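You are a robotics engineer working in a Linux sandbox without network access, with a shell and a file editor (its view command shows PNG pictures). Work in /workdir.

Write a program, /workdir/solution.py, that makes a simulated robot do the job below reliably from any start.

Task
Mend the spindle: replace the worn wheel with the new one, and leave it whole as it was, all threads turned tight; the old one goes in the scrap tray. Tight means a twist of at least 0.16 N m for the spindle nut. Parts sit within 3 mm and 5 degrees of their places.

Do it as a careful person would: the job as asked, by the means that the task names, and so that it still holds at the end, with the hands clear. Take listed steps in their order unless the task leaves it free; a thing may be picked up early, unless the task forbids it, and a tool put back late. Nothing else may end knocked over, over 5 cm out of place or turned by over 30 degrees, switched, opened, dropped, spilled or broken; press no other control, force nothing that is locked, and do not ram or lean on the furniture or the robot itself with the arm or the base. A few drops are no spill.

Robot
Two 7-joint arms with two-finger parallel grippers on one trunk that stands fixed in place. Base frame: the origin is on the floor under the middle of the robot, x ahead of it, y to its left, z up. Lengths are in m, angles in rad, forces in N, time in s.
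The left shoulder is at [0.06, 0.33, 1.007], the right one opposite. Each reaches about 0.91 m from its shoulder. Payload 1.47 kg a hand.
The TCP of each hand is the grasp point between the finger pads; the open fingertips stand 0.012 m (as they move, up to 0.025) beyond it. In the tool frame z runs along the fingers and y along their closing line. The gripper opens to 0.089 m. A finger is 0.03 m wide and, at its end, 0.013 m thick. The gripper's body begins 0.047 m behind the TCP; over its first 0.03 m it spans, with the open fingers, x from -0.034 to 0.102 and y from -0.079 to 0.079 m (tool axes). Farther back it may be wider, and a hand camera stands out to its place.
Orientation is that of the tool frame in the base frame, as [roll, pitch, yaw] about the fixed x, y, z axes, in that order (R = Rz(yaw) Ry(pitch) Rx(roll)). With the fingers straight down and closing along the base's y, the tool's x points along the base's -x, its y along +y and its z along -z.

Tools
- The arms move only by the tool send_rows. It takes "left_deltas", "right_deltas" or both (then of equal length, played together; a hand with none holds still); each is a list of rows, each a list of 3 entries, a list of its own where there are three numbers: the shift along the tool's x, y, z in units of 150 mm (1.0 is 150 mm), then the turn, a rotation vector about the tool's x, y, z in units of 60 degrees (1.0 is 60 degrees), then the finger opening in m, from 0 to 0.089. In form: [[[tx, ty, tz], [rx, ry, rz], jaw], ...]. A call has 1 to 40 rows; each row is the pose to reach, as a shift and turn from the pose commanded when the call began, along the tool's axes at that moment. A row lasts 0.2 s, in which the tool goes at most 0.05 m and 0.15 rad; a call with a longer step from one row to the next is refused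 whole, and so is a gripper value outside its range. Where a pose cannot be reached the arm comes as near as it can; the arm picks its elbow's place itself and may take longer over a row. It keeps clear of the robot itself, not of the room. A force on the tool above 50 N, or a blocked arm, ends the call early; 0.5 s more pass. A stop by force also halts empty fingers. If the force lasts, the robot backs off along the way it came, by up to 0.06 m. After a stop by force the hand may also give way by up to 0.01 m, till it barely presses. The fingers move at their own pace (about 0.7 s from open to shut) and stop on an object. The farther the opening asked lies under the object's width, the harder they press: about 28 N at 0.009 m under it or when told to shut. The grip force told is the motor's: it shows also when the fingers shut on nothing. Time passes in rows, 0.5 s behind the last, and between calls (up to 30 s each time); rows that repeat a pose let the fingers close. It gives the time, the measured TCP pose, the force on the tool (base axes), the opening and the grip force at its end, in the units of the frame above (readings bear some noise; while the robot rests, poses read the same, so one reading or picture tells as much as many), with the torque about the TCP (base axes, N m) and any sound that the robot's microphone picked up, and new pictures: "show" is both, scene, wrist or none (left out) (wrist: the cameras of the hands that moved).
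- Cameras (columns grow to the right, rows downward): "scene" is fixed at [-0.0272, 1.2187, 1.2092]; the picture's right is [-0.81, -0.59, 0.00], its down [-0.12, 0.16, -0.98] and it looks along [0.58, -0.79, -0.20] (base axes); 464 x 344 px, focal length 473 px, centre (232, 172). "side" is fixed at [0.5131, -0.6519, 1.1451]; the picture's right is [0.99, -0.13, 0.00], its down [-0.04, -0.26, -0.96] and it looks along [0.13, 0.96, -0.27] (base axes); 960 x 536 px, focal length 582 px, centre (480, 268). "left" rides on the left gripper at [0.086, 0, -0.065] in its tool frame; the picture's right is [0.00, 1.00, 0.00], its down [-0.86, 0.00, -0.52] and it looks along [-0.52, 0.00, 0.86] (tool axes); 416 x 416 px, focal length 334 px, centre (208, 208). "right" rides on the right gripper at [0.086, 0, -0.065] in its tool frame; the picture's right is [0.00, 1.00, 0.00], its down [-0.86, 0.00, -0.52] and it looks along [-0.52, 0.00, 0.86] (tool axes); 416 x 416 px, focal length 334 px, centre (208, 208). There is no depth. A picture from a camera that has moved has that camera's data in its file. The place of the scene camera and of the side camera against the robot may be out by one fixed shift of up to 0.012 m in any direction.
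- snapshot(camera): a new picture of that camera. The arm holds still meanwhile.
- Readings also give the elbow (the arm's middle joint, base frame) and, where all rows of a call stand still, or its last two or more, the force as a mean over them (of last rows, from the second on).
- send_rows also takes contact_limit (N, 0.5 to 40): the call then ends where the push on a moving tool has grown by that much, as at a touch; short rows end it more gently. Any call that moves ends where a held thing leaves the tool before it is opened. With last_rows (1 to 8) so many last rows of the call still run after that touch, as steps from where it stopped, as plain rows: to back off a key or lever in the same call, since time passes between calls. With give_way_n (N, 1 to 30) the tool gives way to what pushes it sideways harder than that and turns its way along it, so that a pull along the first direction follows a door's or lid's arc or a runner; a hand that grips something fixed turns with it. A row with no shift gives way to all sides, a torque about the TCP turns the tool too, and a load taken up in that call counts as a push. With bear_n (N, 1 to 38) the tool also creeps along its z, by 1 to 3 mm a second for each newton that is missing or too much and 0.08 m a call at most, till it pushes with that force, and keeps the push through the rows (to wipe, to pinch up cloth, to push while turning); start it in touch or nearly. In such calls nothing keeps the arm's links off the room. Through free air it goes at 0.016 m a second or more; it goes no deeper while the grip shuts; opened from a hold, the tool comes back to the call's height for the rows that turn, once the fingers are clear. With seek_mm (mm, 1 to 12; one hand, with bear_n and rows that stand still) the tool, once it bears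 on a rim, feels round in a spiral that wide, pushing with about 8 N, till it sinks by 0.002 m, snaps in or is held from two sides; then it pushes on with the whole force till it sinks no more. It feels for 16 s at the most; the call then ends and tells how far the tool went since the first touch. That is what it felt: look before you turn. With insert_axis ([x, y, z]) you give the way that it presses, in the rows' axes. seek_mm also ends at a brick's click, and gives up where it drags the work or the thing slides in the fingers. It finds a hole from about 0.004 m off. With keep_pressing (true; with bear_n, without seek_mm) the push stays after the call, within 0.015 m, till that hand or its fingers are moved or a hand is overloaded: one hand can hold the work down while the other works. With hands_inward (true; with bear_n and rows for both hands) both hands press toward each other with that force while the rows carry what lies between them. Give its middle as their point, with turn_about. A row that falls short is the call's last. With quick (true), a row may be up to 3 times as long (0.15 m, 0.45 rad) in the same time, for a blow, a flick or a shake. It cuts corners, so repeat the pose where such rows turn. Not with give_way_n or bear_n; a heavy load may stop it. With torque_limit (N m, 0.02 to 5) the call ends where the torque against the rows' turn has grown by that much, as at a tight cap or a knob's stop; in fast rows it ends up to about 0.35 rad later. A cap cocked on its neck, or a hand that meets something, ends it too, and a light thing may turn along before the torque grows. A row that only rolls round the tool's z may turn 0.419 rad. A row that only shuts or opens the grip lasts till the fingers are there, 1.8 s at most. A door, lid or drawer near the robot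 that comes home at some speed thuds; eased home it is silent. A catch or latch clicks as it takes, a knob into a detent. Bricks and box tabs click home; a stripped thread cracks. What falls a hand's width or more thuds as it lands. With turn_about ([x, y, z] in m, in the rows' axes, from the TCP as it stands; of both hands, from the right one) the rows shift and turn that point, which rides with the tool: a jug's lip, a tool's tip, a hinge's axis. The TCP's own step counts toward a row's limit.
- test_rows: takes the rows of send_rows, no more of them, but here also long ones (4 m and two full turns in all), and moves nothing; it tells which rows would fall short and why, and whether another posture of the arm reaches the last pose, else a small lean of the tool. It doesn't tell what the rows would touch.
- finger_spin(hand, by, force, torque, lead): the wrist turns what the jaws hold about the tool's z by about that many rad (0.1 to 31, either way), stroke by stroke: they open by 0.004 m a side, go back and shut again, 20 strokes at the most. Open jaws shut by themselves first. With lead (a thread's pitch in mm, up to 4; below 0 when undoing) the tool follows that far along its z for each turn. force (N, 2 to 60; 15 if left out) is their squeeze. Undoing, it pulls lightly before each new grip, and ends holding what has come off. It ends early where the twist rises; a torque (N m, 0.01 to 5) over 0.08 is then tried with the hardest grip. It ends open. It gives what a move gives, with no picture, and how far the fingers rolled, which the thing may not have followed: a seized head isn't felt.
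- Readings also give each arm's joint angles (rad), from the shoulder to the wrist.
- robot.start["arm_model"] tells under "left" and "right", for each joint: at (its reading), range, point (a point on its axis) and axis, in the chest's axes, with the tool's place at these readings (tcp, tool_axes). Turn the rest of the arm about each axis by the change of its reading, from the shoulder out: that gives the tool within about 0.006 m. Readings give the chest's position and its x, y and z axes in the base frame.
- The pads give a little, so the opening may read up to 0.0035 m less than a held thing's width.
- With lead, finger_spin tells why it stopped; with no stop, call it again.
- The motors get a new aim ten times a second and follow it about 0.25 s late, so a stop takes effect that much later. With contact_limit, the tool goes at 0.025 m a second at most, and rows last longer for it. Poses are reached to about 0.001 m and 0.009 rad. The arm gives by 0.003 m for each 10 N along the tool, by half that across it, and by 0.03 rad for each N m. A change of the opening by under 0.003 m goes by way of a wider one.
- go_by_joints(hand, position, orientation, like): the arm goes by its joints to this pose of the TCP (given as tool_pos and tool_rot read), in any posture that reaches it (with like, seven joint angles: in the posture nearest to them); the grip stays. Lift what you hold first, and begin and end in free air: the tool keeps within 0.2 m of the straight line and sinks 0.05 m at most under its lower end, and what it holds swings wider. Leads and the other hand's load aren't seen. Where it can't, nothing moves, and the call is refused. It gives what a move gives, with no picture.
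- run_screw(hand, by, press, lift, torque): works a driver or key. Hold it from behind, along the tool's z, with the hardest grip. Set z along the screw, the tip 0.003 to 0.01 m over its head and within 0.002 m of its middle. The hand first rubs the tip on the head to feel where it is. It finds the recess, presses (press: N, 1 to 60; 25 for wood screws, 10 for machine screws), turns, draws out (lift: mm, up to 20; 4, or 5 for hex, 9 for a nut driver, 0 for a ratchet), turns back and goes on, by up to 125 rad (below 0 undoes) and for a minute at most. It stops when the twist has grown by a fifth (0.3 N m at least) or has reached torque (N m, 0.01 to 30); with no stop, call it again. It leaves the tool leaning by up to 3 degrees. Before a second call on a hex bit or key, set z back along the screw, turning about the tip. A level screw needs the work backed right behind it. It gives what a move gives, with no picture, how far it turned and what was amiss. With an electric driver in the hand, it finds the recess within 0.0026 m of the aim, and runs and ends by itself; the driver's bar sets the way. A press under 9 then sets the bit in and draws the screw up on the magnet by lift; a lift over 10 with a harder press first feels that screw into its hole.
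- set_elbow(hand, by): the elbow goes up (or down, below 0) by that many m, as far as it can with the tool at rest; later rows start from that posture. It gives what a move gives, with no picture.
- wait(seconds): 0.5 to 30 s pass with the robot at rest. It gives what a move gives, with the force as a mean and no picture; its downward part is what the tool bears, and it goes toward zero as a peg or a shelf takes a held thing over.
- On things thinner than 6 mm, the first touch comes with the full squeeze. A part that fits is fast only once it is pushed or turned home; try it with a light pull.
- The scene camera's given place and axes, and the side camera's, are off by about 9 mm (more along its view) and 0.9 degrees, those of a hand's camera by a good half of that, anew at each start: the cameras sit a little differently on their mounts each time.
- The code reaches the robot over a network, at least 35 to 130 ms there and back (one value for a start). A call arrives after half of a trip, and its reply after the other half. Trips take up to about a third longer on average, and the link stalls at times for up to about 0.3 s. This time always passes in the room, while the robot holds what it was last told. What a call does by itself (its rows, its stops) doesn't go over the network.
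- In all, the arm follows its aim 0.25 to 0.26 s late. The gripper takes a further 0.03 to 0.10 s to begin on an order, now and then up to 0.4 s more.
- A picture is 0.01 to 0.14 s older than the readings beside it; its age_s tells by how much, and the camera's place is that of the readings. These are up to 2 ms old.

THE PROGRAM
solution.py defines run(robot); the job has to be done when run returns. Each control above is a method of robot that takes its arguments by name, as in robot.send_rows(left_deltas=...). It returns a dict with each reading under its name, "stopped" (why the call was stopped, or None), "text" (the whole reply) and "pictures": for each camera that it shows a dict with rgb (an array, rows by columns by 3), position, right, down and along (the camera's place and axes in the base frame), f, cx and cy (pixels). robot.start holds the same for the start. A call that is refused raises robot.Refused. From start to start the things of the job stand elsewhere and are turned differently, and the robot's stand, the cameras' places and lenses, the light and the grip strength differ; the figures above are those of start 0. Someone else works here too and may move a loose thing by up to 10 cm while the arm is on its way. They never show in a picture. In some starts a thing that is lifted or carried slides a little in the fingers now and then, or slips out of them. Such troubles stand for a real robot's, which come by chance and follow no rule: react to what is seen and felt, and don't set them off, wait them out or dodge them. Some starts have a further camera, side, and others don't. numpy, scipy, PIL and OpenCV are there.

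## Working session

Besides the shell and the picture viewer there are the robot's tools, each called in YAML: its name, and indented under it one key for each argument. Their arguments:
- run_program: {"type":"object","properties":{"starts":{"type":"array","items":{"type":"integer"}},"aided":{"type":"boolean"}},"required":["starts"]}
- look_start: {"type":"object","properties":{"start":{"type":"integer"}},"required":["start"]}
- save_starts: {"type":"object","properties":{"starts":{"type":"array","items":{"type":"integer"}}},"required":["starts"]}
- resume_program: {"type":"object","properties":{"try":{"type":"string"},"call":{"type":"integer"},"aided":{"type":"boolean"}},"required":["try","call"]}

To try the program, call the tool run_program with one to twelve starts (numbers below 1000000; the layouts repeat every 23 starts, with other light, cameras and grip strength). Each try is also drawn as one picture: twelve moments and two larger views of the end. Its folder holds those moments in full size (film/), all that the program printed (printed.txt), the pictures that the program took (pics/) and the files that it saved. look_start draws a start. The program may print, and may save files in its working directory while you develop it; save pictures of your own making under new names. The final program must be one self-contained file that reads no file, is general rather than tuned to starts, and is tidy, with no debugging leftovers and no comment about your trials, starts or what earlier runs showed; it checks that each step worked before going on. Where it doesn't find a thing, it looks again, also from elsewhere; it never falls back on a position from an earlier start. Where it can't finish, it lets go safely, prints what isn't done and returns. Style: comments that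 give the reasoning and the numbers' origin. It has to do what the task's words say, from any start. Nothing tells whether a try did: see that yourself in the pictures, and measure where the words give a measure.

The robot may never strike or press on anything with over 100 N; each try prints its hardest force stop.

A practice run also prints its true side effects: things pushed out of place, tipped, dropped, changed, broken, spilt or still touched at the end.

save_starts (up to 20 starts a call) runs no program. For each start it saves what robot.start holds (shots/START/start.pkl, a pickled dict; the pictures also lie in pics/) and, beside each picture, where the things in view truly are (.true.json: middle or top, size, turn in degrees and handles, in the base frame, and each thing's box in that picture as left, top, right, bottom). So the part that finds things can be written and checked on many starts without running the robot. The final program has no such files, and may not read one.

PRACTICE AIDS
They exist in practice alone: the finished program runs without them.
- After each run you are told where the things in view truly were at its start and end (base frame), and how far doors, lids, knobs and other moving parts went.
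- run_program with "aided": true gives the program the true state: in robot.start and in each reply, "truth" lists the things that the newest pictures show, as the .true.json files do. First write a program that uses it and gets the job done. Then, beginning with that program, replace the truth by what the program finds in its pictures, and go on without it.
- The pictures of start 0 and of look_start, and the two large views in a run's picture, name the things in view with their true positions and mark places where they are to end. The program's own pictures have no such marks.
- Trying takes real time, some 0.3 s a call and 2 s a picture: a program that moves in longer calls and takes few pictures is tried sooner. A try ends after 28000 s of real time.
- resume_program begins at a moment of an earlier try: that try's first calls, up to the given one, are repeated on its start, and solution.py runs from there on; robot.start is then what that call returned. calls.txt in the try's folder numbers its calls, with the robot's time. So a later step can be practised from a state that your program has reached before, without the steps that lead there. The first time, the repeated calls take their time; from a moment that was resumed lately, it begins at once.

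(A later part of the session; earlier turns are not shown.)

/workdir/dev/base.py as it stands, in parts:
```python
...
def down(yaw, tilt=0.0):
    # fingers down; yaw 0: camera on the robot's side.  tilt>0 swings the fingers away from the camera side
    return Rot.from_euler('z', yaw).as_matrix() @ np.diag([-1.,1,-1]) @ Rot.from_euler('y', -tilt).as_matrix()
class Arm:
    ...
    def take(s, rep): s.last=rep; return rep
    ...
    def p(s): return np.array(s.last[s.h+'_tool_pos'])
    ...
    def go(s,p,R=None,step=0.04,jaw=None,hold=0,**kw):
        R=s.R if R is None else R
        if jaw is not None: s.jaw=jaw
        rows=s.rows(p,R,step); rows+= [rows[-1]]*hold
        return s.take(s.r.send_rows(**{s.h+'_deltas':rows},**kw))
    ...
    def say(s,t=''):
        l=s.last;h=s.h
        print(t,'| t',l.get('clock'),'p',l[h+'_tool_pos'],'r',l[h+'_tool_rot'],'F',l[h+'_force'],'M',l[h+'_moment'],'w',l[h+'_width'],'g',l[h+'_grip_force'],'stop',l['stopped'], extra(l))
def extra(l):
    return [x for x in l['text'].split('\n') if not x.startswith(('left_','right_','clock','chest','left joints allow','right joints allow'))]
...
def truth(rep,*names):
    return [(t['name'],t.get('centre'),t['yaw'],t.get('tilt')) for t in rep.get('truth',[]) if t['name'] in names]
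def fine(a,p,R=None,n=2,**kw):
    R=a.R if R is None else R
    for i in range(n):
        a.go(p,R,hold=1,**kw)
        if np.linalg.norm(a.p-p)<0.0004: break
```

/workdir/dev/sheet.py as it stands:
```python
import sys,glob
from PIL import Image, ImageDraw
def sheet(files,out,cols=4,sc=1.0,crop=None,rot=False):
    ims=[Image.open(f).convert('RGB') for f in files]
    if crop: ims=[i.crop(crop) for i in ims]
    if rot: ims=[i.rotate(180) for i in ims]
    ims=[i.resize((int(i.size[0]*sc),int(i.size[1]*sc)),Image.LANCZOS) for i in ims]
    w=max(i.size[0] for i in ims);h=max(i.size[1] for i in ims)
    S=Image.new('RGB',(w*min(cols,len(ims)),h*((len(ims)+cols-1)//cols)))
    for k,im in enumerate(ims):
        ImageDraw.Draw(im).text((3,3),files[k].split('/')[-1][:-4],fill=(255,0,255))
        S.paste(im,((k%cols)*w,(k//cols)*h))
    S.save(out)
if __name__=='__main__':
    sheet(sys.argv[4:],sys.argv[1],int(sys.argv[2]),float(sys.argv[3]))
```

resume_program:
  try: "runs/005_start0"
  call: 66
  aided: true

```text
start 0: the program ran to its end; ended at 357 s after 56 calls; force stops 0; side effects: none; picture: runs/006_start0/film.png
truly, at the start (base frame, m): backing flange middle [0.705, 0.25, 0.82], turned -90.0 degrees; sanding drum middle [0.705, 0.25, 0.834], turned -90.0 degrees; spacer middle [0.705, 0.25, 0.849], turned -90.0 degrees; new wheel middle [0.629, 0.422, 0.748], turned 120.0 degrees; clamp flange middle [0.705, 0.25, 0.876], turned -90.0 degrees; spindle nut middle [0.705, 0.25, 0.892], turned -90.0 degrees; dust hood middle [0.718, 0.25, 0.909], turned -90.0 degrees; worn wheel middle [0.705, 0.25, 0.863], turned -90.0 degrees; scrap top [0.645, -0.05, 0.744], turned -90.0 degrees
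truly, at the end (base frame, m): backing flange middle [0.705, 0.25, 0.82], turned -90.0 degrees; sanding drum middle [0.705, 0.25, 0.834], turned -90.0 degrees; spacer middle [0.705, 0.25, 0.849], turned -90.0 degrees; new wheel middle [0.629, 0.422, 0.748], turned 120.0 degrees; clamp flange middle [0.58, 0.18, 0.745], turned -90.0 degrees; spindle nut middle [0.582, 0.3, 0.75], turned -84.0 degrees; dust hood middle [0.65, 0.08, 0.755], turned -90.0 degrees; worn wheel middle [0.646, -0.038, 0.752], turned -90.0 degrees; scrap top [0.645, -0.047, 0.744], turned -90.0 degrees; leaflet middle [1.043, 0.396, 0.873], turned -87.0 degrees
ol got"]
    [('clamp flange', [0.581, 0.18, 0.745], -90.0, 0)]
at wheel | t 322.1 p [0.7043, 0.2482, 0.8773] r [-3.14, 0.003, 0.007] F [0.2, 0.6, -0.4] M [0.01, -0.05, -0.01] w 0.0753 g 0.0 stop None []
grip | t 323.9 p [0.7044, 0.2487, 0.8777] r [-3.14, 0.001, 0.007] F [-0.2, -0.3, -0.1] M [-0.02, -0.05, 0.03] w 0.0581 g 27.7 stop None []
lift | t 326.9 p [0.7031, 0.2487, 0.9367] r [-3.136, -0.001, -0.003] F [0.7, -0.3, 0.0] M [-0.01, -0.02, -0.05] w 0.0581 g 27.7 stop None []
    [('worn wheel', [0.704, 0.249, 0.922], -90.0, 0)]
 | t 330.5 p [0.6495, -0.0074, 0.9998] r [3.139, 0.001, -0.003] F [-0.4, 0.7, -0.8] M [-0.01, 0.01, 0.04] w 0.0581 g 28.5 stop None ['left hand out of reach, approached as far as the arm can: row 8 (row 8: the arm is stretched; short by 0.024 m and 0.0 rad)']
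 | t 332.6 p [0.6447, -0.0387, 0.8229] r [-3.14, -0.002, 0.003] F [-0.8, -0.6, -0.7] M [0.0, -0.02, 0.01] w 0.0581 g 27.7 stop None []
touch | t 335.8 p [0.646, -0.0407, 0.767] r [-3.14, -0.004, 0.003] F [0.6, -0.4, 1.0] M [0.03, 0.01, -0.01] w 0.0581 g 27.5 stop stopped in row 13 (left hand): the force on the tool changed by as much as was asked; the commanded pose now lies on the row's line, as far along as the tool got ["stopped in row 13 (left hand): the force on the tool changed by as much as was asked; the commanded pose now lies on the row's line, as far along as the tool got"]
    [('worn wheel', [0.646, -0.041, 0.752], -90.0, 0)]
 | t 339.7 p [0.6436, -0.0309, 0.9825] r [3.139, -0.002, -0.005] F [0.0, -0.1, -0.5] M [0.01, -0.02, 0.02] w 0.0751 g 0.1 stop None ['left hand out of reach, approached as far as the arm can: row 5 (row 5: the arm is stretched; short by 0.018 m and 0.0 rad)']
 | t 342.7 p [0.7042, 0.2517, 1.0011] r [3.141, 0.002, 0.004] F [-0.4, -0.5, 0.1] M [-0.02, 0.01, -0.03] w 0.0751 g 0.0 stop None []
 | t 344.8 p [0.7034, 0.2493, 0.9302] r [3.141, 0.002, 0.004] F [-0.5, -0.5, 0.1] M [0.01, 0.01, 0.05] w 0.0751 g 0.0 stop None []
 | t 348.5 p [0.69, 0.2502, 0.929] r [-3.138, 0.005, -1.571] F [-1.0, 0.2, 0.8] M [-0.05, 0.02, -0.02] w 0.0751 g 0.0 stop None []
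 | t 351.4 p [0.6914, 0.2506, 0.9287] r [3.141, -0.003, -2.845] F [-0.3, 0.3, -0.8] M [-0.05, -0.01, -0.01] w 0.0751 g 0.0 stop None []
 | t 352.4 p [0.6875, 0.2525, 1.0012] r [3.141, -0.003, -2.845] F [-0.1, -0.2, 0.6] M [-0.02, 0.02, -0.03] w 0.0751 g 0.0 stop None []
 | t 356.9 p [0.631, 0.4174, 0.9988] r [3.135, -0.002, -0.311] F [0.1, 0.1, 0.1] M [0.0, 0.0, -0.02] w 0.0751 g 0.0 stop None []
```

```bash
cd /workdir; head -22 runs/006_start0/printed.txt | cut -c1-230; python3 -c "
import sys,glob; sys.path.insert(0,'dev')
from sheet import sheet
F=sorted(glob.glob('runs/006_start0/pics/*_left.png')); print([f[-12:-9] for f in F])
sheet(F[3:],'v/a.png',6,0.75)
"
```

```text
level | t 210.9 p [0.7053, 0.2501, 0.9153] r [-3.141, 0.001, 0.001] F [-0.2, 0.4, 0.1] M [0.0, 0.02, 0.02] w 0.0502 g 0.0 stop None []
spin | t 246.6 p [0.7048, 0.2491, 0.9189] r [-3.133, 0.004, 0.016] F [0.7, 0.0, -0.4] M [0.0, -0.04, 0.0] w 0.048 g 0.0 stop None ['fingers rolled: -6.301', 'strokes: 4']
    [('spindle nut', [0.705, 0.25, 0.898], -85.0, 0)]
level | t 249.5 p [0.7037, 0.253, 0.9185] r [3.141, -0.003, -0.001] F [-0.3, 0.4, -0.4] M [0.01, 0.03, 0.01] w 0.0498 g 0.0 stop None []
spin | t 283.4 p [0.7043, 0.2503, 0.9264] r [3.134, 0.012, 0.018] F [0.4, -0.2, -0.6] M [0.0, -0.01, 0.03] w 0.0316 g 27.7 stop it has come off its thread and is still held ['fingers rolled: -6.301', 'strokes: 4', 'stopped: it has
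    [('spindle nut', [0.705, 0.25, 0.905], -83.0, 0)]
lift | t 285.4 p [0.7042, 0.2497, 0.9554] r [-3.141, 0.006, -0.001] F [0.3, 0.0, 0.1] M [0.01, 0.0, -0.02] w 0.0316 g 27.9 stop None []
    [('spindle nut', [0.705, 0.249, 0.934], -84.0, 0)]
touch | t 292.7 p [0.5819, 0.301, 0.7709] r [3.141, 0.001, -0.001] F [-0.1, 0.2, 0.1] M [0.04, 0.02, 0.02] w 0.0316 g 28.3 stop stopped in row 8 (left hand): the force on the tool changed by as much as was asked; the commanded pos
    [('spindle nut', [0.582, 0.3, 0.75], -84.0, 0)]
at flange | t 301.5 p [0.705, 0.2507, 0.8978] r [3.141, 0.001, -0.001] F [0.2, -0.7, 0.3] M [0.01, -0.01, 0.0] w 0.0595 g 0.1 stop None []
grip | t 303.2 p [0.7055, 0.2496, 0.8976] r [-3.138, -0.005, 0.006] F [-0.2, -0.8, 0.7] M [0.03, 0.03, -0.02] w 0.0377 g 27.9 stop None []
lift | t 305.6 p [0.7043, 0.2509, 0.9374] r [3.14, 0.0, -0.005] F [0.4, 0.6, -1.4] M [0.01, 0.0, 0.02] w 0.0377 g 27.8 stop None []
    [('clamp flange', [0.704, 0.251, 0.916], -91.0, 1)]
touch | t 313.0 p [0.5813, 0.1805, 0.7667] r [-3.139, -0.006, 0.004] F [1.2, 0.9, -0.2] M [0.01, -0.02, -0.01] w 0.0377 g 27.7 stop stopped in row 9 (left hand): the force on the tool changed by as much as was asked; the commanded
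    [('clamp flange', [0.581, 0.18, 0.745], -90.0, 0)]
at wheel | t 322.1 p [0.7043, 0.2482, 0.8773] r [-3.14, 0.003, 0.007] F [0.2, 0.6, -0.4] M [0.01, -0.05, -0.01] w 0.0753 g 0.0 stop None []
grip | t 323.9 p [0.7044, 0.2487, 0.8777] r [-3.14, 0.001, 0.007] F [-0.2, -0.3, -0.1] M [-0.02, -0.05, 0.03] w 0.0581 g 27.7 stop None []
lift | t 326.9 p [0.7031, 0.2487, 0.9367] r [-3.136, -0.001, -0.003] F [0.7, -0.3, 0.0] M [-0.01, -0.02, -0.05] w 0.0581 g 27.7 stop None []
    [('worn wheel', [0.704, 0.249, 0.922], -90.0, 0)]
 | t 330.5 p [0.6495, -0.0074, 0.9998] r [3.139, 0.001, -0.003] F [-0.4, 0.7, -0.8] M [-0.01, 0.01, 0.04] w 0.0581 g 28.5 stop None ['left hand out of reach, approached as far as the arm can: row 8 (row 8: the arm is stretched; sh
 | t 332.6 p [0.6447, -0.0387, 0.8229] r [-3.14, -0.002, 0.003] F [-0.8, -0.6, -0.7] M [0.0, -0.02, 0.01] w 0.0581 g 27.7 stop None []
['086', '092', '093', '094', '096', '098', '099', '100', '102', '104', '106', '107', '108', '109', '110', '111', '112', '114', '115', '116', '119', '121', '122', '123', '124', '125', '126', '127', '128', '131', '133', '134', '136', '139', '140', '141']
```

View /workdir/v/a.png

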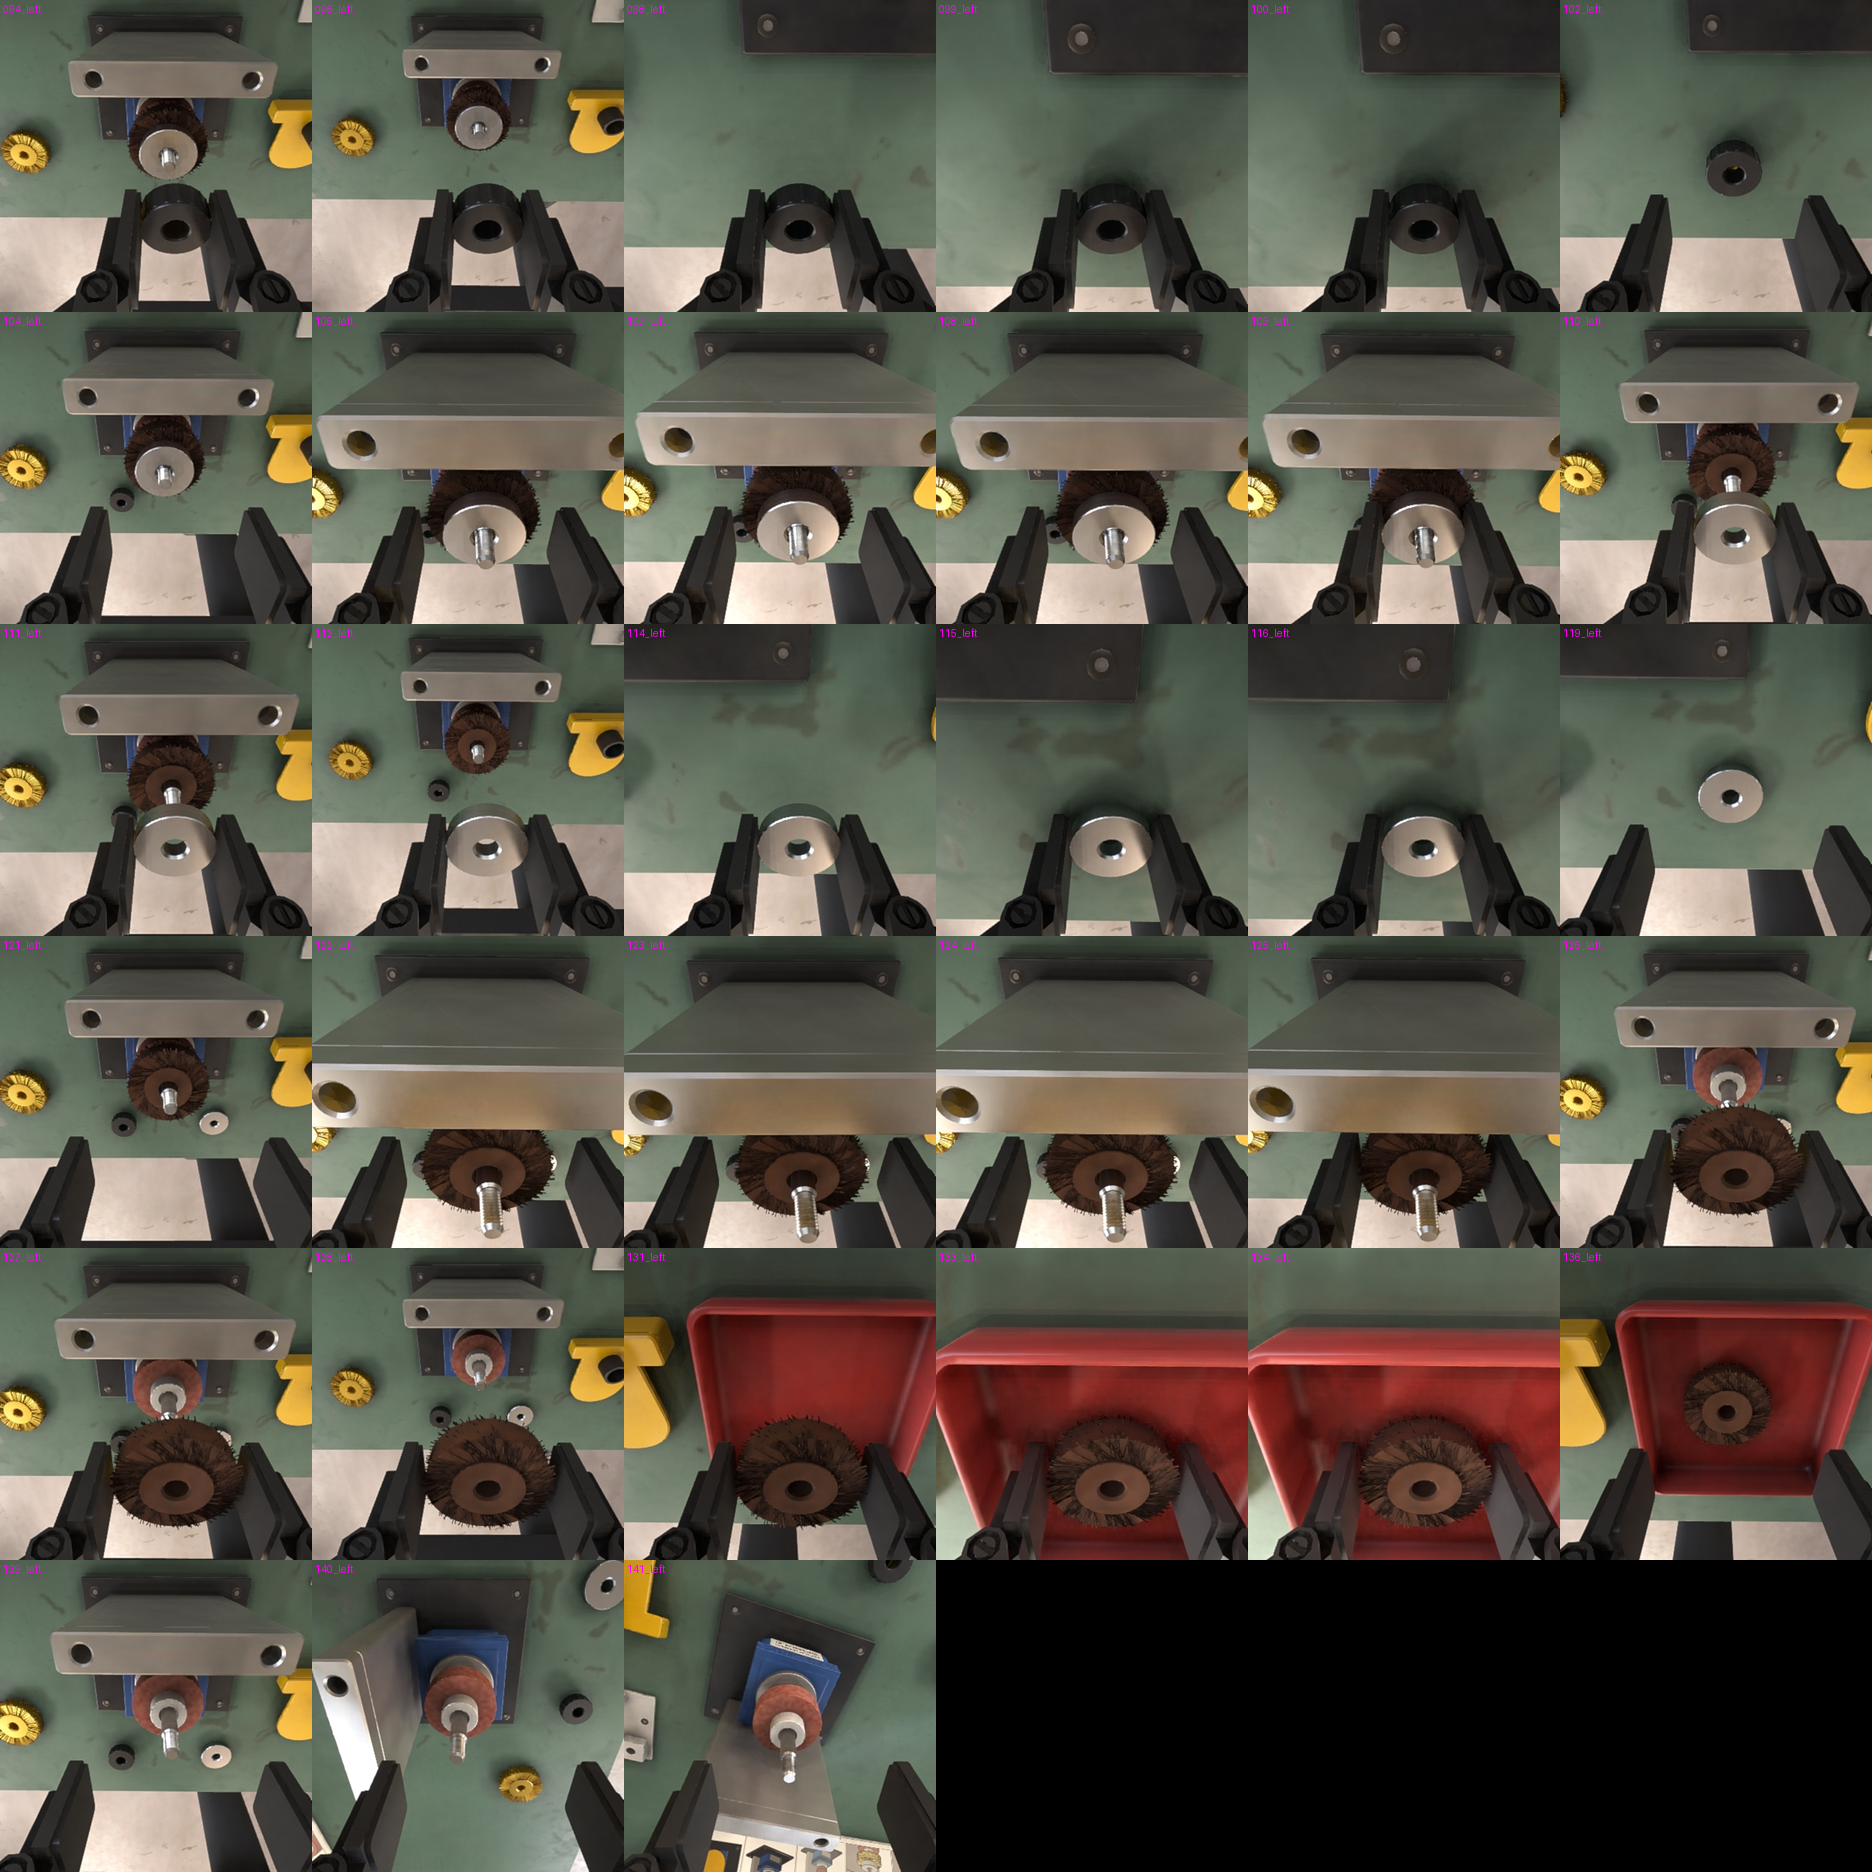

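```bash
cd /workdir; tail -2 runs/006_start0/calls.txt; sed -i "s/'stop',l\['stopped'\], extra(l))/[x[:150] for x in extra(l)])/" dev/base.py; cat > dev/e5.py <<'EOF'
def run(robot):
    a=Arm(robot,'left'); a.jaw=0.075
    D=down(math.pi)
    def T(*n): print('   ',truth(robot.snapshot(camera='left'),*n))
    def pick(x,y,z,jaw):
        a.go((x,y,1.0),D,jaw=jaw); a.go((x,y,z+0.04),D,hold=2,show='wrist')
        fine(a,np.array([x,y,z]),D,n=3); a.go(a.p,jaw=0.0); a.say('grip')
        a.go((x,y,1.0),D,hold=2,show='wrist')
    def probe(z0,z1,name,offs):
        for o in offs:
            a.go((0.705,0.25,z0),D)
            fine(a,np.array([0.705+o[0]/1000,0.25+o[1]/1000,z0]),D,n=4); p=a.p; print('off',np.round((p-[0.705,0.25,z0])*1000,1))
            a.go((p[0],p[1],z1),D,step=0.005,contact_limit=5); a.say('  down'); T(name)
    pick(0.629,0.422,0.7635,0.08)
    a.go((0.705,0.25,1.0),D); a.go((0.705,0.25,0.93),D,hold=2,show='wrist'); T('new wheel')
    probe(0.918,0.870,'new wheel',[(4,0),(3,0),(0,-2),(0,1),(0,0)])
    a.go(a.p,jaw=0.07); a.go((0.705,0.25,1.0),D,hold=2,show='wrist'); T('new wheel')
    pick(0.58,0.18,0.7667,0.06)
    a.go((0.705,0.25,1.0),D); a.go((0.705,0.25,0.94),D,hold=2,show='wrist'); T('clamp flange')
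    probe(0.925,0.89,'clamp flange',[(3,0),(0,-2),(0,0)])
    a.go(a.p,jaw=0.055); a.go((0.705,0.25,1.0),D,hold=2,show='wrist'); T('clamp flange')
    pick(0.582,0.30,0.7709,0.06)
    a.go((0.705,0.25,1.0),D); a.go((0.705,0.25,0.94),D,hold=2,show='wrist'); T('spindle nut')
    probe(0.930,0.91,'spindle nut',[(4,0),(0,3),(-2,0),(0,0)])
    for i in range(9):
        a.take(robot.finger_spin(hand='left',by=6.3,lead=1.25,torque=0.3)); a.say('spin'); T('spindle nut')
        if a.last['stopped']: break
        a.jaw=0.05
        fine(a,np.array([0.705,0.25,a.p[2]]),D,n=3)
EOF
cat dev/base.py dev/kin.py dev/e5.py > solution.py
```

```text
121 352.4 s send_rows
122 356.9 s send_rows
```

resume_program:
  try: "runs/006_start0"
  call: 122
  aided: true

```text
start 0: the program ran to its end; ended at 660 s after 146 calls; force stops 0; side effects: none; picture: runs/007_start0/film.png
truly, at the start (base frame, m): backing flange middle [0.705, 0.25, 0.82], turned -90.0 degrees; sanding drum middle [0.705, 0.25, 0.834], turned -90.0 degrees; spacer middle [0.705, 0.25, 0.849], turned -90.0 degrees; new wheel middle [0.629, 0.422, 0.748], turned 120.0 degrees; clamp flange middle [0.705, 0.25, 0.876], turned -90.0 degrees; spindle nut middle [0.705, 0.25, 0.892], turned -90.0 degrees; dust hood middle [0.718, 0.25, 0.909], turned -90.0 degrees; worn wheel middle [0.705, 0.25, 0.863], turned -90.0 degrees; scrap top [0.645, -0.05, 0.744], turned -90.0 degrees
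truly, at the end (base frame, m): backing flange middle [0.705, 0.25, 0.82], turned -90.0 degrees; sanding drum middle [0.705, 0.25, 0.834], turned -90.0 degrees; spacer middle [0.705, 0.25, 0.849], turned -90.0 degrees; new wheel middle [0.705, 0.25, 0.863], turned 120.0 degrees; clamp flange middle [0.705, 0.25, 0.876], turned -90.0 degrees; spindle nut middle [0.705, 0.25, 0.892], turned -84.0 degrees; dust hood middle [0.65, 0.08, 0.755], turned -90.0 degrees; worn wheel middle [0.648, -0.03, 0.752], turned -89.0 degrees; scrap top [0.645, -0.043, 0.744], turned -90.0 degrees; scrap tray middle [0.645, -0.043, 0.755], turned -90.0 degrees; leaflet middle [1.043, 0.396, 0.873], turned -87.0 degrees
ar along as th"]
    [('spindle nut', [0.708, 0.251, 0.905], -85.0, 0)]
off [1.7 2.5 1.4]
  down | t 458.9 p [0.7059, 0.2524, 0.9254] r [3.137, -0.004, 0.0] F [0.0, 0.2, 0.6] M [-0.04, -0.02, -0.01] w 0.0315 g 28.4 ["stopped in row 4 (left hand): the force on the tool changed by as much as was asked; the commanded pose now lies on the row's line, as far along as th"]
    [('spindle nut', [0.706, 0.253, 0.905], -85.0, 1)]
off [-3.3 -0.9 -0.1]
  down | t 464.8 p [0.703, 0.2504, 0.9254] r [3.137, -0.001, 0.004] F [0.2, -0.1, 0.5] M [0.03, -0.03, -0.04] w 0.0315 g 28.1 ["stopped in row 4 (left hand): the force on the tool changed by as much as was asked; the commanded pose now lies on the row's line, as far along as th"]
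    [('spindle nut', [0.702, 0.25, 0.905], -85.0, 1)]
off [-0.8 -0.8  0.7]
  down | t 471.0 p [0.7056, 0.2506, 0.9208] r [3.14, -0.01, -0.005] F [0.3, 0.2, 0.8] M [0.05, 0.0, -0.03] w 0.0315 g 27.7 ["stopped in row 5 (left hand): the force on the tool changed by as much as was asked; the commanded pose now lies on the row's line, as far along as th"]
    [('spindle nut', [0.705, 0.25, 0.899], -85.0, 0)]
spin | t 489.5 p [0.7044, 0.2496, 0.9185] r [3.138, -0.003, 3.138] F [0.4, 0.3, -0.6] M [0.0, -0.01, -0.01] w 0.0477 g 0.1 ['fingers rolled: 6.283', 'strokes: 3']
    [('spindle nut', [0.705, 0.25, 0.898], -84.0, 0)]
spin | t 528.7 p [0.7045, 0.2498, 0.9186] r [-3.134, 0.004, -0.586] F [0.0, -0.9, 0.4] M [-0.02, 0.04, -0.01] w 0.0477 g 0.2 ['fingers rolled: 6.301', 'strokes: 4']
    [('spindle nut', [0.705, 0.25, 0.897], -87.0, 0)]
spin | t 551.7 p [0.7046, 0.2499, 0.9161] r [-3.139, -0.001, 3.126] F [0.1, 0.3, 1.2] M [0.03, -0.03, -0.03] w 0.048 g 0.1 ['fingers rolled: 6.301', 'strokes: 3']
    [('spindle nut', [0.705, 0.25, 0.895], -88.0, 0)]
spin | t 589.6 p [0.7059, 0.2499, 0.916] r [-3.14, -0.005, -0.58] F [0.8, -0.1, 0.6] M [0.0, 0.0, 0.0] w 0.0479 g 0.1 ['fingers rolled: 6.301', 'strokes: 4']
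    [('spindle nut', [0.705, 0.25, 0.894], -92.0, 0)]
spin | t 612.9 p [0.7039, 0.2507, 0.9141] r [3.14, -0.001, 3.123] F [0.7, -0.8, -0.1] M [-0.04, -0.02, 0.04] w 0.0482 g 0.0 ['fingers rolled: 6.301', 'strokes: 3']
    [('spindle nut', [0.705, 0.25, 0.893], -93.0, 0)]
spin | t 659.6 p [0.7048, 0.2501, 0.9128] r [-3.137, -0.001, -0.633] F [0.6, 0.8, -0.3] M [0.02, 0.02, -0.01] w 0.0484 g 0.0 ['fingers rolled: 5.952', 'strokes: 5', 'stopped: the twist at the wrist rose to the torque asked for']
    [('spindle nut', [0.705, 0.25, 0.892], -84.0, 0)]
```

```bash
cd /workdir; head -34 runs/007_start0/printed.txt | cut -c1-150; tail -1 runs/007_start0/calls.txt
```

```text
grip | t 362.1 p [0.6281, 0.4213, 0.7628] r [3.136, -0.004, 0.0] F [1.1, 0.0, 0.1] M [0.0, -0.01, 0.01] w 0.0579 g 27.4 []
    [('new wheel', [0.706, 0.251, 0.915], 120.0, 0)]
off [ 5.2 -0.9  0.8]
  down | t 372.9 p [0.71, 0.25, 0.9178] r [3.139, -0.003, 0.0] F [-0.1, -0.3, -0.2] M [0.0, 0.01, -0.01] w 0.0579 g 27.7 ["stopped in row 2 (left hand
    [('new wheel', [0.71, 0.249, 0.903], 120.0, 0)]
off [ 1.9  2.4 -0.3]
  down | t 378.5 p [0.7061, 0.2501, 0.9168] r [-3.139, -0.006, 0.0] F [-1.3, 0.5, -0.6] M [-0.02, 0.05, -0.01] w 0.0579 g 27.8 ["stopped in row 2 (lef
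    [('new wheel', [0.707, 0.25, 0.902], 120.0, 0)]
off [-0.9 -1.9 -0.1]
  down | t 385.1 p [0.7044, 0.2499, 0.894] r [3.141, -0.004, 0.002] F [3.6, 0.5, -1.5] M [0.01, -0.09, 0.0] w 0.0579 g 27.1 ["stopped in row 7 (left h
    [('new wheel', [0.705, 0.25, 0.879], 120.0, 0)]
off [ 0.   1.5 -0.3]
  down | t 391.6 p [0.706, 0.2508, 0.8992] r [-3.139, -0.005, -0.002] F [0.0, -0.4, -1.7] M [-0.06, 0.01, -0.01] w 0.0579 g 27.7 ["stopped in row 6 (l
    [('new wheel', [0.705, 0.25, 0.884], 120.0, 1)]
off [ 0.9  1.  -0.9]
  down | t 398.1 p [0.7053, 0.2507, 0.8985] r [3.139, 0.0, -0.002] F [-0.8, -0.2, -1.4] M [-0.03, 0.04, 0.0] w 0.0579 g 27.8 ["stopped in row 6 (left 
    [('new wheel', [0.706, 0.25, 0.884], 120.0, 1)]
    [('new wheel', [0.705, 0.25, 0.863], 120.0, 0)]
grip | t 408.7 p [0.5805, 0.18, 0.7676] r [3.14, 0.0, 0.006] F [-0.5, -0.2, -0.5] M [-0.03, 0.04, -0.03] w 0.038 g 27.9 []
    [('clamp flange', [0.707, 0.252, 0.914], -90.0, 0)]
off [ 3.5  0.8 -0.9]
  down | t 419.5 p [0.7088, 0.2498, 0.9228] r [-3.135, -0.006, -0.009] F [-0.1, -0.9, 0.6] M [0.0, 0.01, 0.01] w 0.038 g 27.6 ["stopped in row 2 (left
    [('clamp flange', [0.711, 0.251, 0.9], -91.0, 1)]
off [ 0.8 -2.3  0.7]
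  down | t 425.5 p [0.7056, 0.2474, 0.9215] r [3.136, 0.004, 0.003] F [0.6, -0.3, 0.3] M [0.02, 0.01, 0.02] w 0.038 g 27.1 ["stopped in row 3 (left ha
    [('clamp flange', [0.707, 0.248, 0.899], -90.0, 3)]
off [-0.6  0.7 -0.7]
  down | t 431.8 p [0.7039, 0.2483, 0.9036] r [-3.139, 0.002, 0.0] F [-0.8, -1.2, 0.5] M [0.0, 0.01, -0.01] w 0.038 g 28.1 ["stopped in row 6 (left ha
    [('clamp flange', [0.706, 0.25, 0.882], -90.0, 3)]
    [('clamp flange', [0.705, 0.25, 0.876], -90.0, 0)]
grip | t 441.9 p [0.5814, 0.2978, 0.7702] r [3.141, 0.001, -0.001] F [0.2, -0.5, -0.3] M [-0.04, 0.03, -0.01] w 0.0315 g 27.8 []
    [('spindle nut', [0.703, 0.249, 0.921], -85.0, 0)]
off [ 3.4  1.2 -0.4]
  down | t 452.9 p [0.7082, 0.2507, 0.9256] r [-3.139, -0.005, 0.002] F [0.0, -0.9, 0.6] M [-0.02, 0.01, -0.01] w 0.0315 g 27.9 ["stopped in row 3 (le
268 659.7 s snapshot
```

```bash
cd /workdir; cat > dev/e6.py <<'EOF'
def run(robot):
    a=Arm(robot,'left'); a.jaw=0.05
    D=down(math.pi)
    def T(*n): print('   ',truth(robot.snapshot(camera='left'),*n))
    a.go(np.array([0.705,0.25,0.912]),D); a.go(a.p,jaw=0.0); a.say('grip')
    def turn(d):
        a.take(robot.send_rows(left_deltas=[[[0,0,0],[0,0,d/60],0.0]]*6)); 
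        print(d,'yaw',round(math.degrees(a.last['left_tool_rot'][2]),1),a.last['left_moment'],a.last['left_force'],truth(robot.snapshot(camera='left'),'spindle nut'),extra(a.last))
    for i in range(8): turn(-2)
    for i in range(14): 
        turn(2)
        if abs(a.last['left_moment'][2])>0.42: break
    a.go(a.p,jaw=0.05); T('spindle nut')
    a.go((0.705,0.25,1.0),D)
    a.go((0.66,0.08,1.0),D)
    Tt=Rot.from_euler('y',-0.285).as_matrix()@D
    a.go((0.647,0.08,0.84),Tt,hold=2,show='wrist'); T('dust hood','scrap tray','worn wheel')
    a.go((0.661,0.080,0.791),Tt,step=0.01); a.go(a.p,jaw=0.0); a.say('grip')
    a.go((0.66,0.08,0.85),Tt);a.go((0.66,0.08,1.0),D)
    a.go((0.738,0.25,1.0),D); a.go((0.738,0.25,0.965),D,hold=2,show='wrist'); a.say();T('dust hood')
    for o in [(3,0),(0,2),(-1.5,0),(0,0)]:
        a.go((0.738+o[0]/1000,0.25+o[1]/1000,0.96),D)
        a.go((0.738+o[0]/1000,0.25+o[1]/1000,0.93),D,step=0.005,contact_limit=5); a.say('down %s'%(o,)); T('dust hood')
    a.take(robot.send_rows(left_deltas=[[[0,0,0],[0,0,0],0.0]]*10,bear_n=15)); a.say('bear'); T('dust hood')
    a.take(robot.send_rows(left_deltas=[[[0,0,0],[0,0,0],0.0]]*10,bear_n=25)); a.say('bear'); T('dust hood')
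EOF
cat dev/base.py dev/kin.py dev/e6.py > solution.py
```

```text
(no output)
```

resume_program:
  try: "runs/007_start0"
  call: 267
  aided: true

```text
start 0: the program ran to its end; ended at 728 s after 75 calls; force stops 0; side effects: rh hood is still touched; picture: runs/008_start0/film.png
truly, at the start (base frame, m): backing flange middle [0.705, 0.25, 0.82], turned -90.0 degrees; sanding drum middle [0.705, 0.25, 0.834], turned -90.0 degrees; spacer middle [0.705, 0.25, 0.849], turned -90.0 degrees; new wheel middle [0.629, 0.422, 0.748], turned 120.0 degrees; clamp flange middle [0.705, 0.25, 0.876], turned -90.0 degrees; spindle nut middle [0.705, 0.25, 0.892], turned -90.0 degrees; dust hood middle [0.718, 0.25, 0.909], turned -90.0 degrees; worn wheel middle [0.705, 0.25, 0.863], turned -90.0 degrees; scrap top [0.645, -0.05, 0.744], turned -90.0 degrees
truly, at the end (base frame, m): backing flange middle [0.705, 0.25, 0.82], turned -90.0 degrees; sanding drum middle [0.705, 0.25, 0.834], turned -90.0 degrees; spacer middle [0.705, 0.25, 0.849], turned -90.0 degrees; new wheel middle [0.705, 0.25, 0.863], turned 120.0 degrees; clamp flange middle [0.705, 0.25, 0.876], turned -90.0 degrees; spindle nut middle [0.705, 0.25, 0.892], turned -85.0 degrees; dust hood middle [0.729, 0.25, 0.906], turned -90.0 degrees; worn wheel middle [0.648, -0.03, 0.752], turned -89.0 degrees; scrap top [0.645, -0.043, 0.744], turned -90.0 degrees; leaflet middle [1.043, 0.396, 0.873], turned -87.0 degrees; scrap tray middle [0.645, -0.043, 0.755], turned -90.0 degrees
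16] [0.5, -0.3, -0.1] [('spindle nut', [0.705, 0.25, 0.892], -84.0, 0)] []
2 yaw -9.2 [0.03, -0.02, 0.32] [-0.7, 0.2, 2.6] [('spindle nut', [0.705, 0.25, 0.892], -85.0, 0)] []
2 yaw -10.8 [0.01, -0.04, 0.53] [-0.9, -0.6, 0.6] [('spindle nut', [0.705, 0.25, 0.892], -85.0, 0)] []
    [('spindle nut', [0.705, 0.25, 0.892], -85.0, 0)]
    [('dust hood', [0.65, 0.08, 0.755], -90.0, 17), ('worn wheel', [0.648, -0.03, 0.752], -89.0, 0), ('scrap tray', [0.645, -0.043, 0.755], -90.0, 0)]
grip | t 706.8 p [0.6589, 0.081, 0.7905] r [3.138, -0.285, -0.004] F [0.3, 0.1, 1.2] M [-0.01, 0.01, 0.03] w 0.028 g 27.2 []
 | t 713.1 p [0.7375, 0.2492, 0.9652] r [3.139, 0.004, 0.002] F [-0.2, -0.8, -1.2] M [0.01, 0.0, -0.02] w 0.028 g 28.0 []
    [('dust hood', [0.719, 0.249, 0.935], -89.0, 0)]
down (3, 0) | t 715.5 p [0.7424, 0.2506, 0.9505] r [3.141, -0.009, 0.002] F [-0.6, 0.1, -0.3] M [-0.04, 0.0, -0.02] w 0.028 g 27.8 ["stopped in row 5 (left hand): the force on the tool changed by as much as was asked; the commanded pose now lies on the row's line, as far along as th"]
    [('dust hood', [0.724, 0.25, 0.919], -90.0, 1)]
down (0, 2) | t 717.8 p [0.7394, 0.2489, 0.9508] r [-3.141, -0.001, -0.006] F [0.2, -0.8, -0.3] M [0.02, -0.02, 0.0] w 0.028 g 28.0 ["stopped in row 5 (left hand): the force on the tool changed by as much as was asked; the commanded pose now lies on the row's line, as far along as th"]
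    [('dust hood', [0.72, 0.25, 0.919], -90.0, 1)]
down (-1.5, 0) | t 720.4 p [0.7362, 0.2518, 0.9474] r [3.139, -0.001, 0.003] F [-0.3, -1.1, -0.4] M [-0.03, -0.01, -0.06] w 0.028 g 28.0 ["stopped in row 5 (left hand): the force on the tool changed by as much as was asked; the commanded pose now lies on the row's line, as far along as th"]
    [('dust hood', [0.717, 0.25, 0.917], -89.0, 1)]
down (0, 0) | t 722.8 p [0.7383, 0.2501, 0.9496] r [3.141, -0.002, -0.003] F [1.2, 0.1, -0.2] M [0.03, 0.01, 0.05] w 0.028 g 27.9 ["stopped in row 5 (left hand): the force on the tool changed by as much as was asked; the commanded pose now lies on the row's line, as far along as th"]
    [('dust hood', [0.72, 0.25, 0.919], -90.0, 1)]
bear | t 725.4 p [0.7385, 0.2501, 0.9491] r [-3.141, -0.01, -0.005] F [-6.8, -0.2, 13.5] M [-0.01, -0.01, -0.03] w 0.028 g 27.8 []
    [('dust hood', [0.721, 0.25, 0.918], -90.0, 2)]
bear | t 728.0 p [0.7449, 0.25, 0.9359] r [3.14, -0.037, 0.0] F [14.1, -1.0, 14.0] M [-0.04, -0.31, -0.03] w 0.028 g 28.2 []
    [('dust hood', [0.729, 0.25, 0.906], -90.0, 5)]
```

```bash
cd /workdir; head -24 runs/008_start0/printed.txt | cut -c1-130; python3 -c "
import sys,glob; sys.path.insert(0,'dev')
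from sheet import sheet
F=sorted(glob.glob('runs/008_start0/pics/*_left.png')); print([f[-12:-9] for f in F][-11:])
sheet(F[-8:],'v/a.png',4,0.9)
"
```

```text
grip | t 655.9 p [0.7027, 0.25, 0.9144] r [3.14, -0.001, 0.002] F [1.6, -1.2, 0.1] M [-0.01, -0.06, -0.02] w 0.0312 g 27.9 []
-2 yaw 1.8 [0.05, 0.04, -0.25] [0.7, -0.5, 2.6] [('spindle nut', [0.705, 0.25, 0.892], -76.0, 0)] []
-2 yaw 3.6 [0.01, 0.01, -0.22] [0.5, -0.4, 3.2] [('spindle nut', [0.705, 0.25, 0.892], -74.0, 0)] []
-2 yaw 5.7 [0.04, 0.0, -0.21] [0.1, 0.9, 0.5] [('spindle nut', [0.705, 0.25, 0.892], -72.0, 0)] []
-2 yaw 7.6 [-0.02, -0.01, -0.2] [0.4, -0.2, 0.2] [('spindle nut', [0.705, 0.25, 0.892], -70.0, 0)] []
-2 yaw 9.9 [0.05, 0.04, -0.17] [3.4, -1.3, -0.4] [('spindle nut', [0.705, 0.25, 0.892], -68.0, 0)] []
-2 yaw 11.7 [0.07, 0.04, -0.15] [3.7, -1.9, 0.5] [('spindle nut', [0.705, 0.25, 0.892], -66.0, 0)] []
-2 yaw 14.0 [0.05, 0.03, -0.08] [1.7, -2.2, 0.8] [('spindle nut', [0.705, 0.25, 0.892], -64.0, 0)] []
-2 yaw 15.9 [0.03, 0.08, -0.09] [1.4, -1.8, 0.4] [('spindle nut', [0.705, 0.25, 0.892], -62.0, 0)] []
2 yaw 14.2 [0.13, 0.03, 0.01] [4.6, -3.0, 1.1] [('spindle nut', [0.705, 0.25, 0.892], -63.0, 0)] []
2 yaw 12.1 [0.05, 0.09, 0.12] [0.1, -0.3, 2.0] [('spindle nut', [0.705, 0.25, 0.892], -65.0, 0)] []
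2 yaw 10.3 [0.06, -0.06, 0.15] [1.8, -2.0, 1.4] [('spindle nut', [0.705, 0.25, 0.892], -67.0, 0)] []
2 yaw 8.5 [0.06, 0.07, 0.14] [1.9, -1.0, 2.3] [('spindle nut', [0.705, 0.25, 0.892], -69.0, 0)] []
2 yaw 6.2 [0.18, 0.09, 0.16] [1.4, -0.7, 0.3] [('spindle nut', [0.705, 0.25, 0.892], -71.0, 0)] []
2 yaw 4.3 [0.0, 0.04, 0.21] [0.5, 0.2, -0.1] [('spindle nut', [0.705, 0.25, 0.892], -72.0, 0)] []
2 yaw 2.4 [-0.07, -0.02, 0.2] [-2.1, -0.1, 1.3] [('spindle nut', [0.705, 0.25, 0.892], -74.0, 0)] []
2 yaw 0.7 [-0.02, -0.04, 0.18] [0.3, -0.6, 0.2] [('spindle nut', [0.705, 0.25, 0.892], -76.0, 0)] []
2 yaw -1.4 [0.04, 0.02, 0.23] [2.0, -0.2, -0.2] [('spindle nut', [0.705, 0.25, 0.892], -78.0, 0)] []
2 yaw -3.3 [-0.04, -0.01, 0.29] [-0.6, 0.2, -1.3] [('spindle nut', [0.705, 0.25, 0.892], -80.0, 0)] []
2 yaw -5.5 [-0.01, 0.01, 0.24] [-0.2, -0.6, -0.3] [('spindle nut', [0.705, 0.25, 0.892], -82.0, 0)] []
2 yaw -7.3 [0.02, 0.01, 0.16] [0.5, -0.3, -0.1] [('spindle nut', [0.705, 0.25, 0.892], -84.0, 0)] []
2 yaw -9.2 [0.03, -0.02, 0.32] [-0.7, 0.2, 2.6] [('spindle nut', [0.705, 0.25, 0.892], -85.0, 0)] []
2 yaw -10.8 [0.01, -0.04, 0.53] [-0.9, -0.6, 0.6] [('spindle nut', [0.705, 0.25, 0.892], -85.0, 0)] []
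    [('spindle nut', [0.705, 0.25, 0.892], -85.0, 0)]
['351', '354', '355', '361', '362', '365', '368', '371', '374', '377', '379']
```

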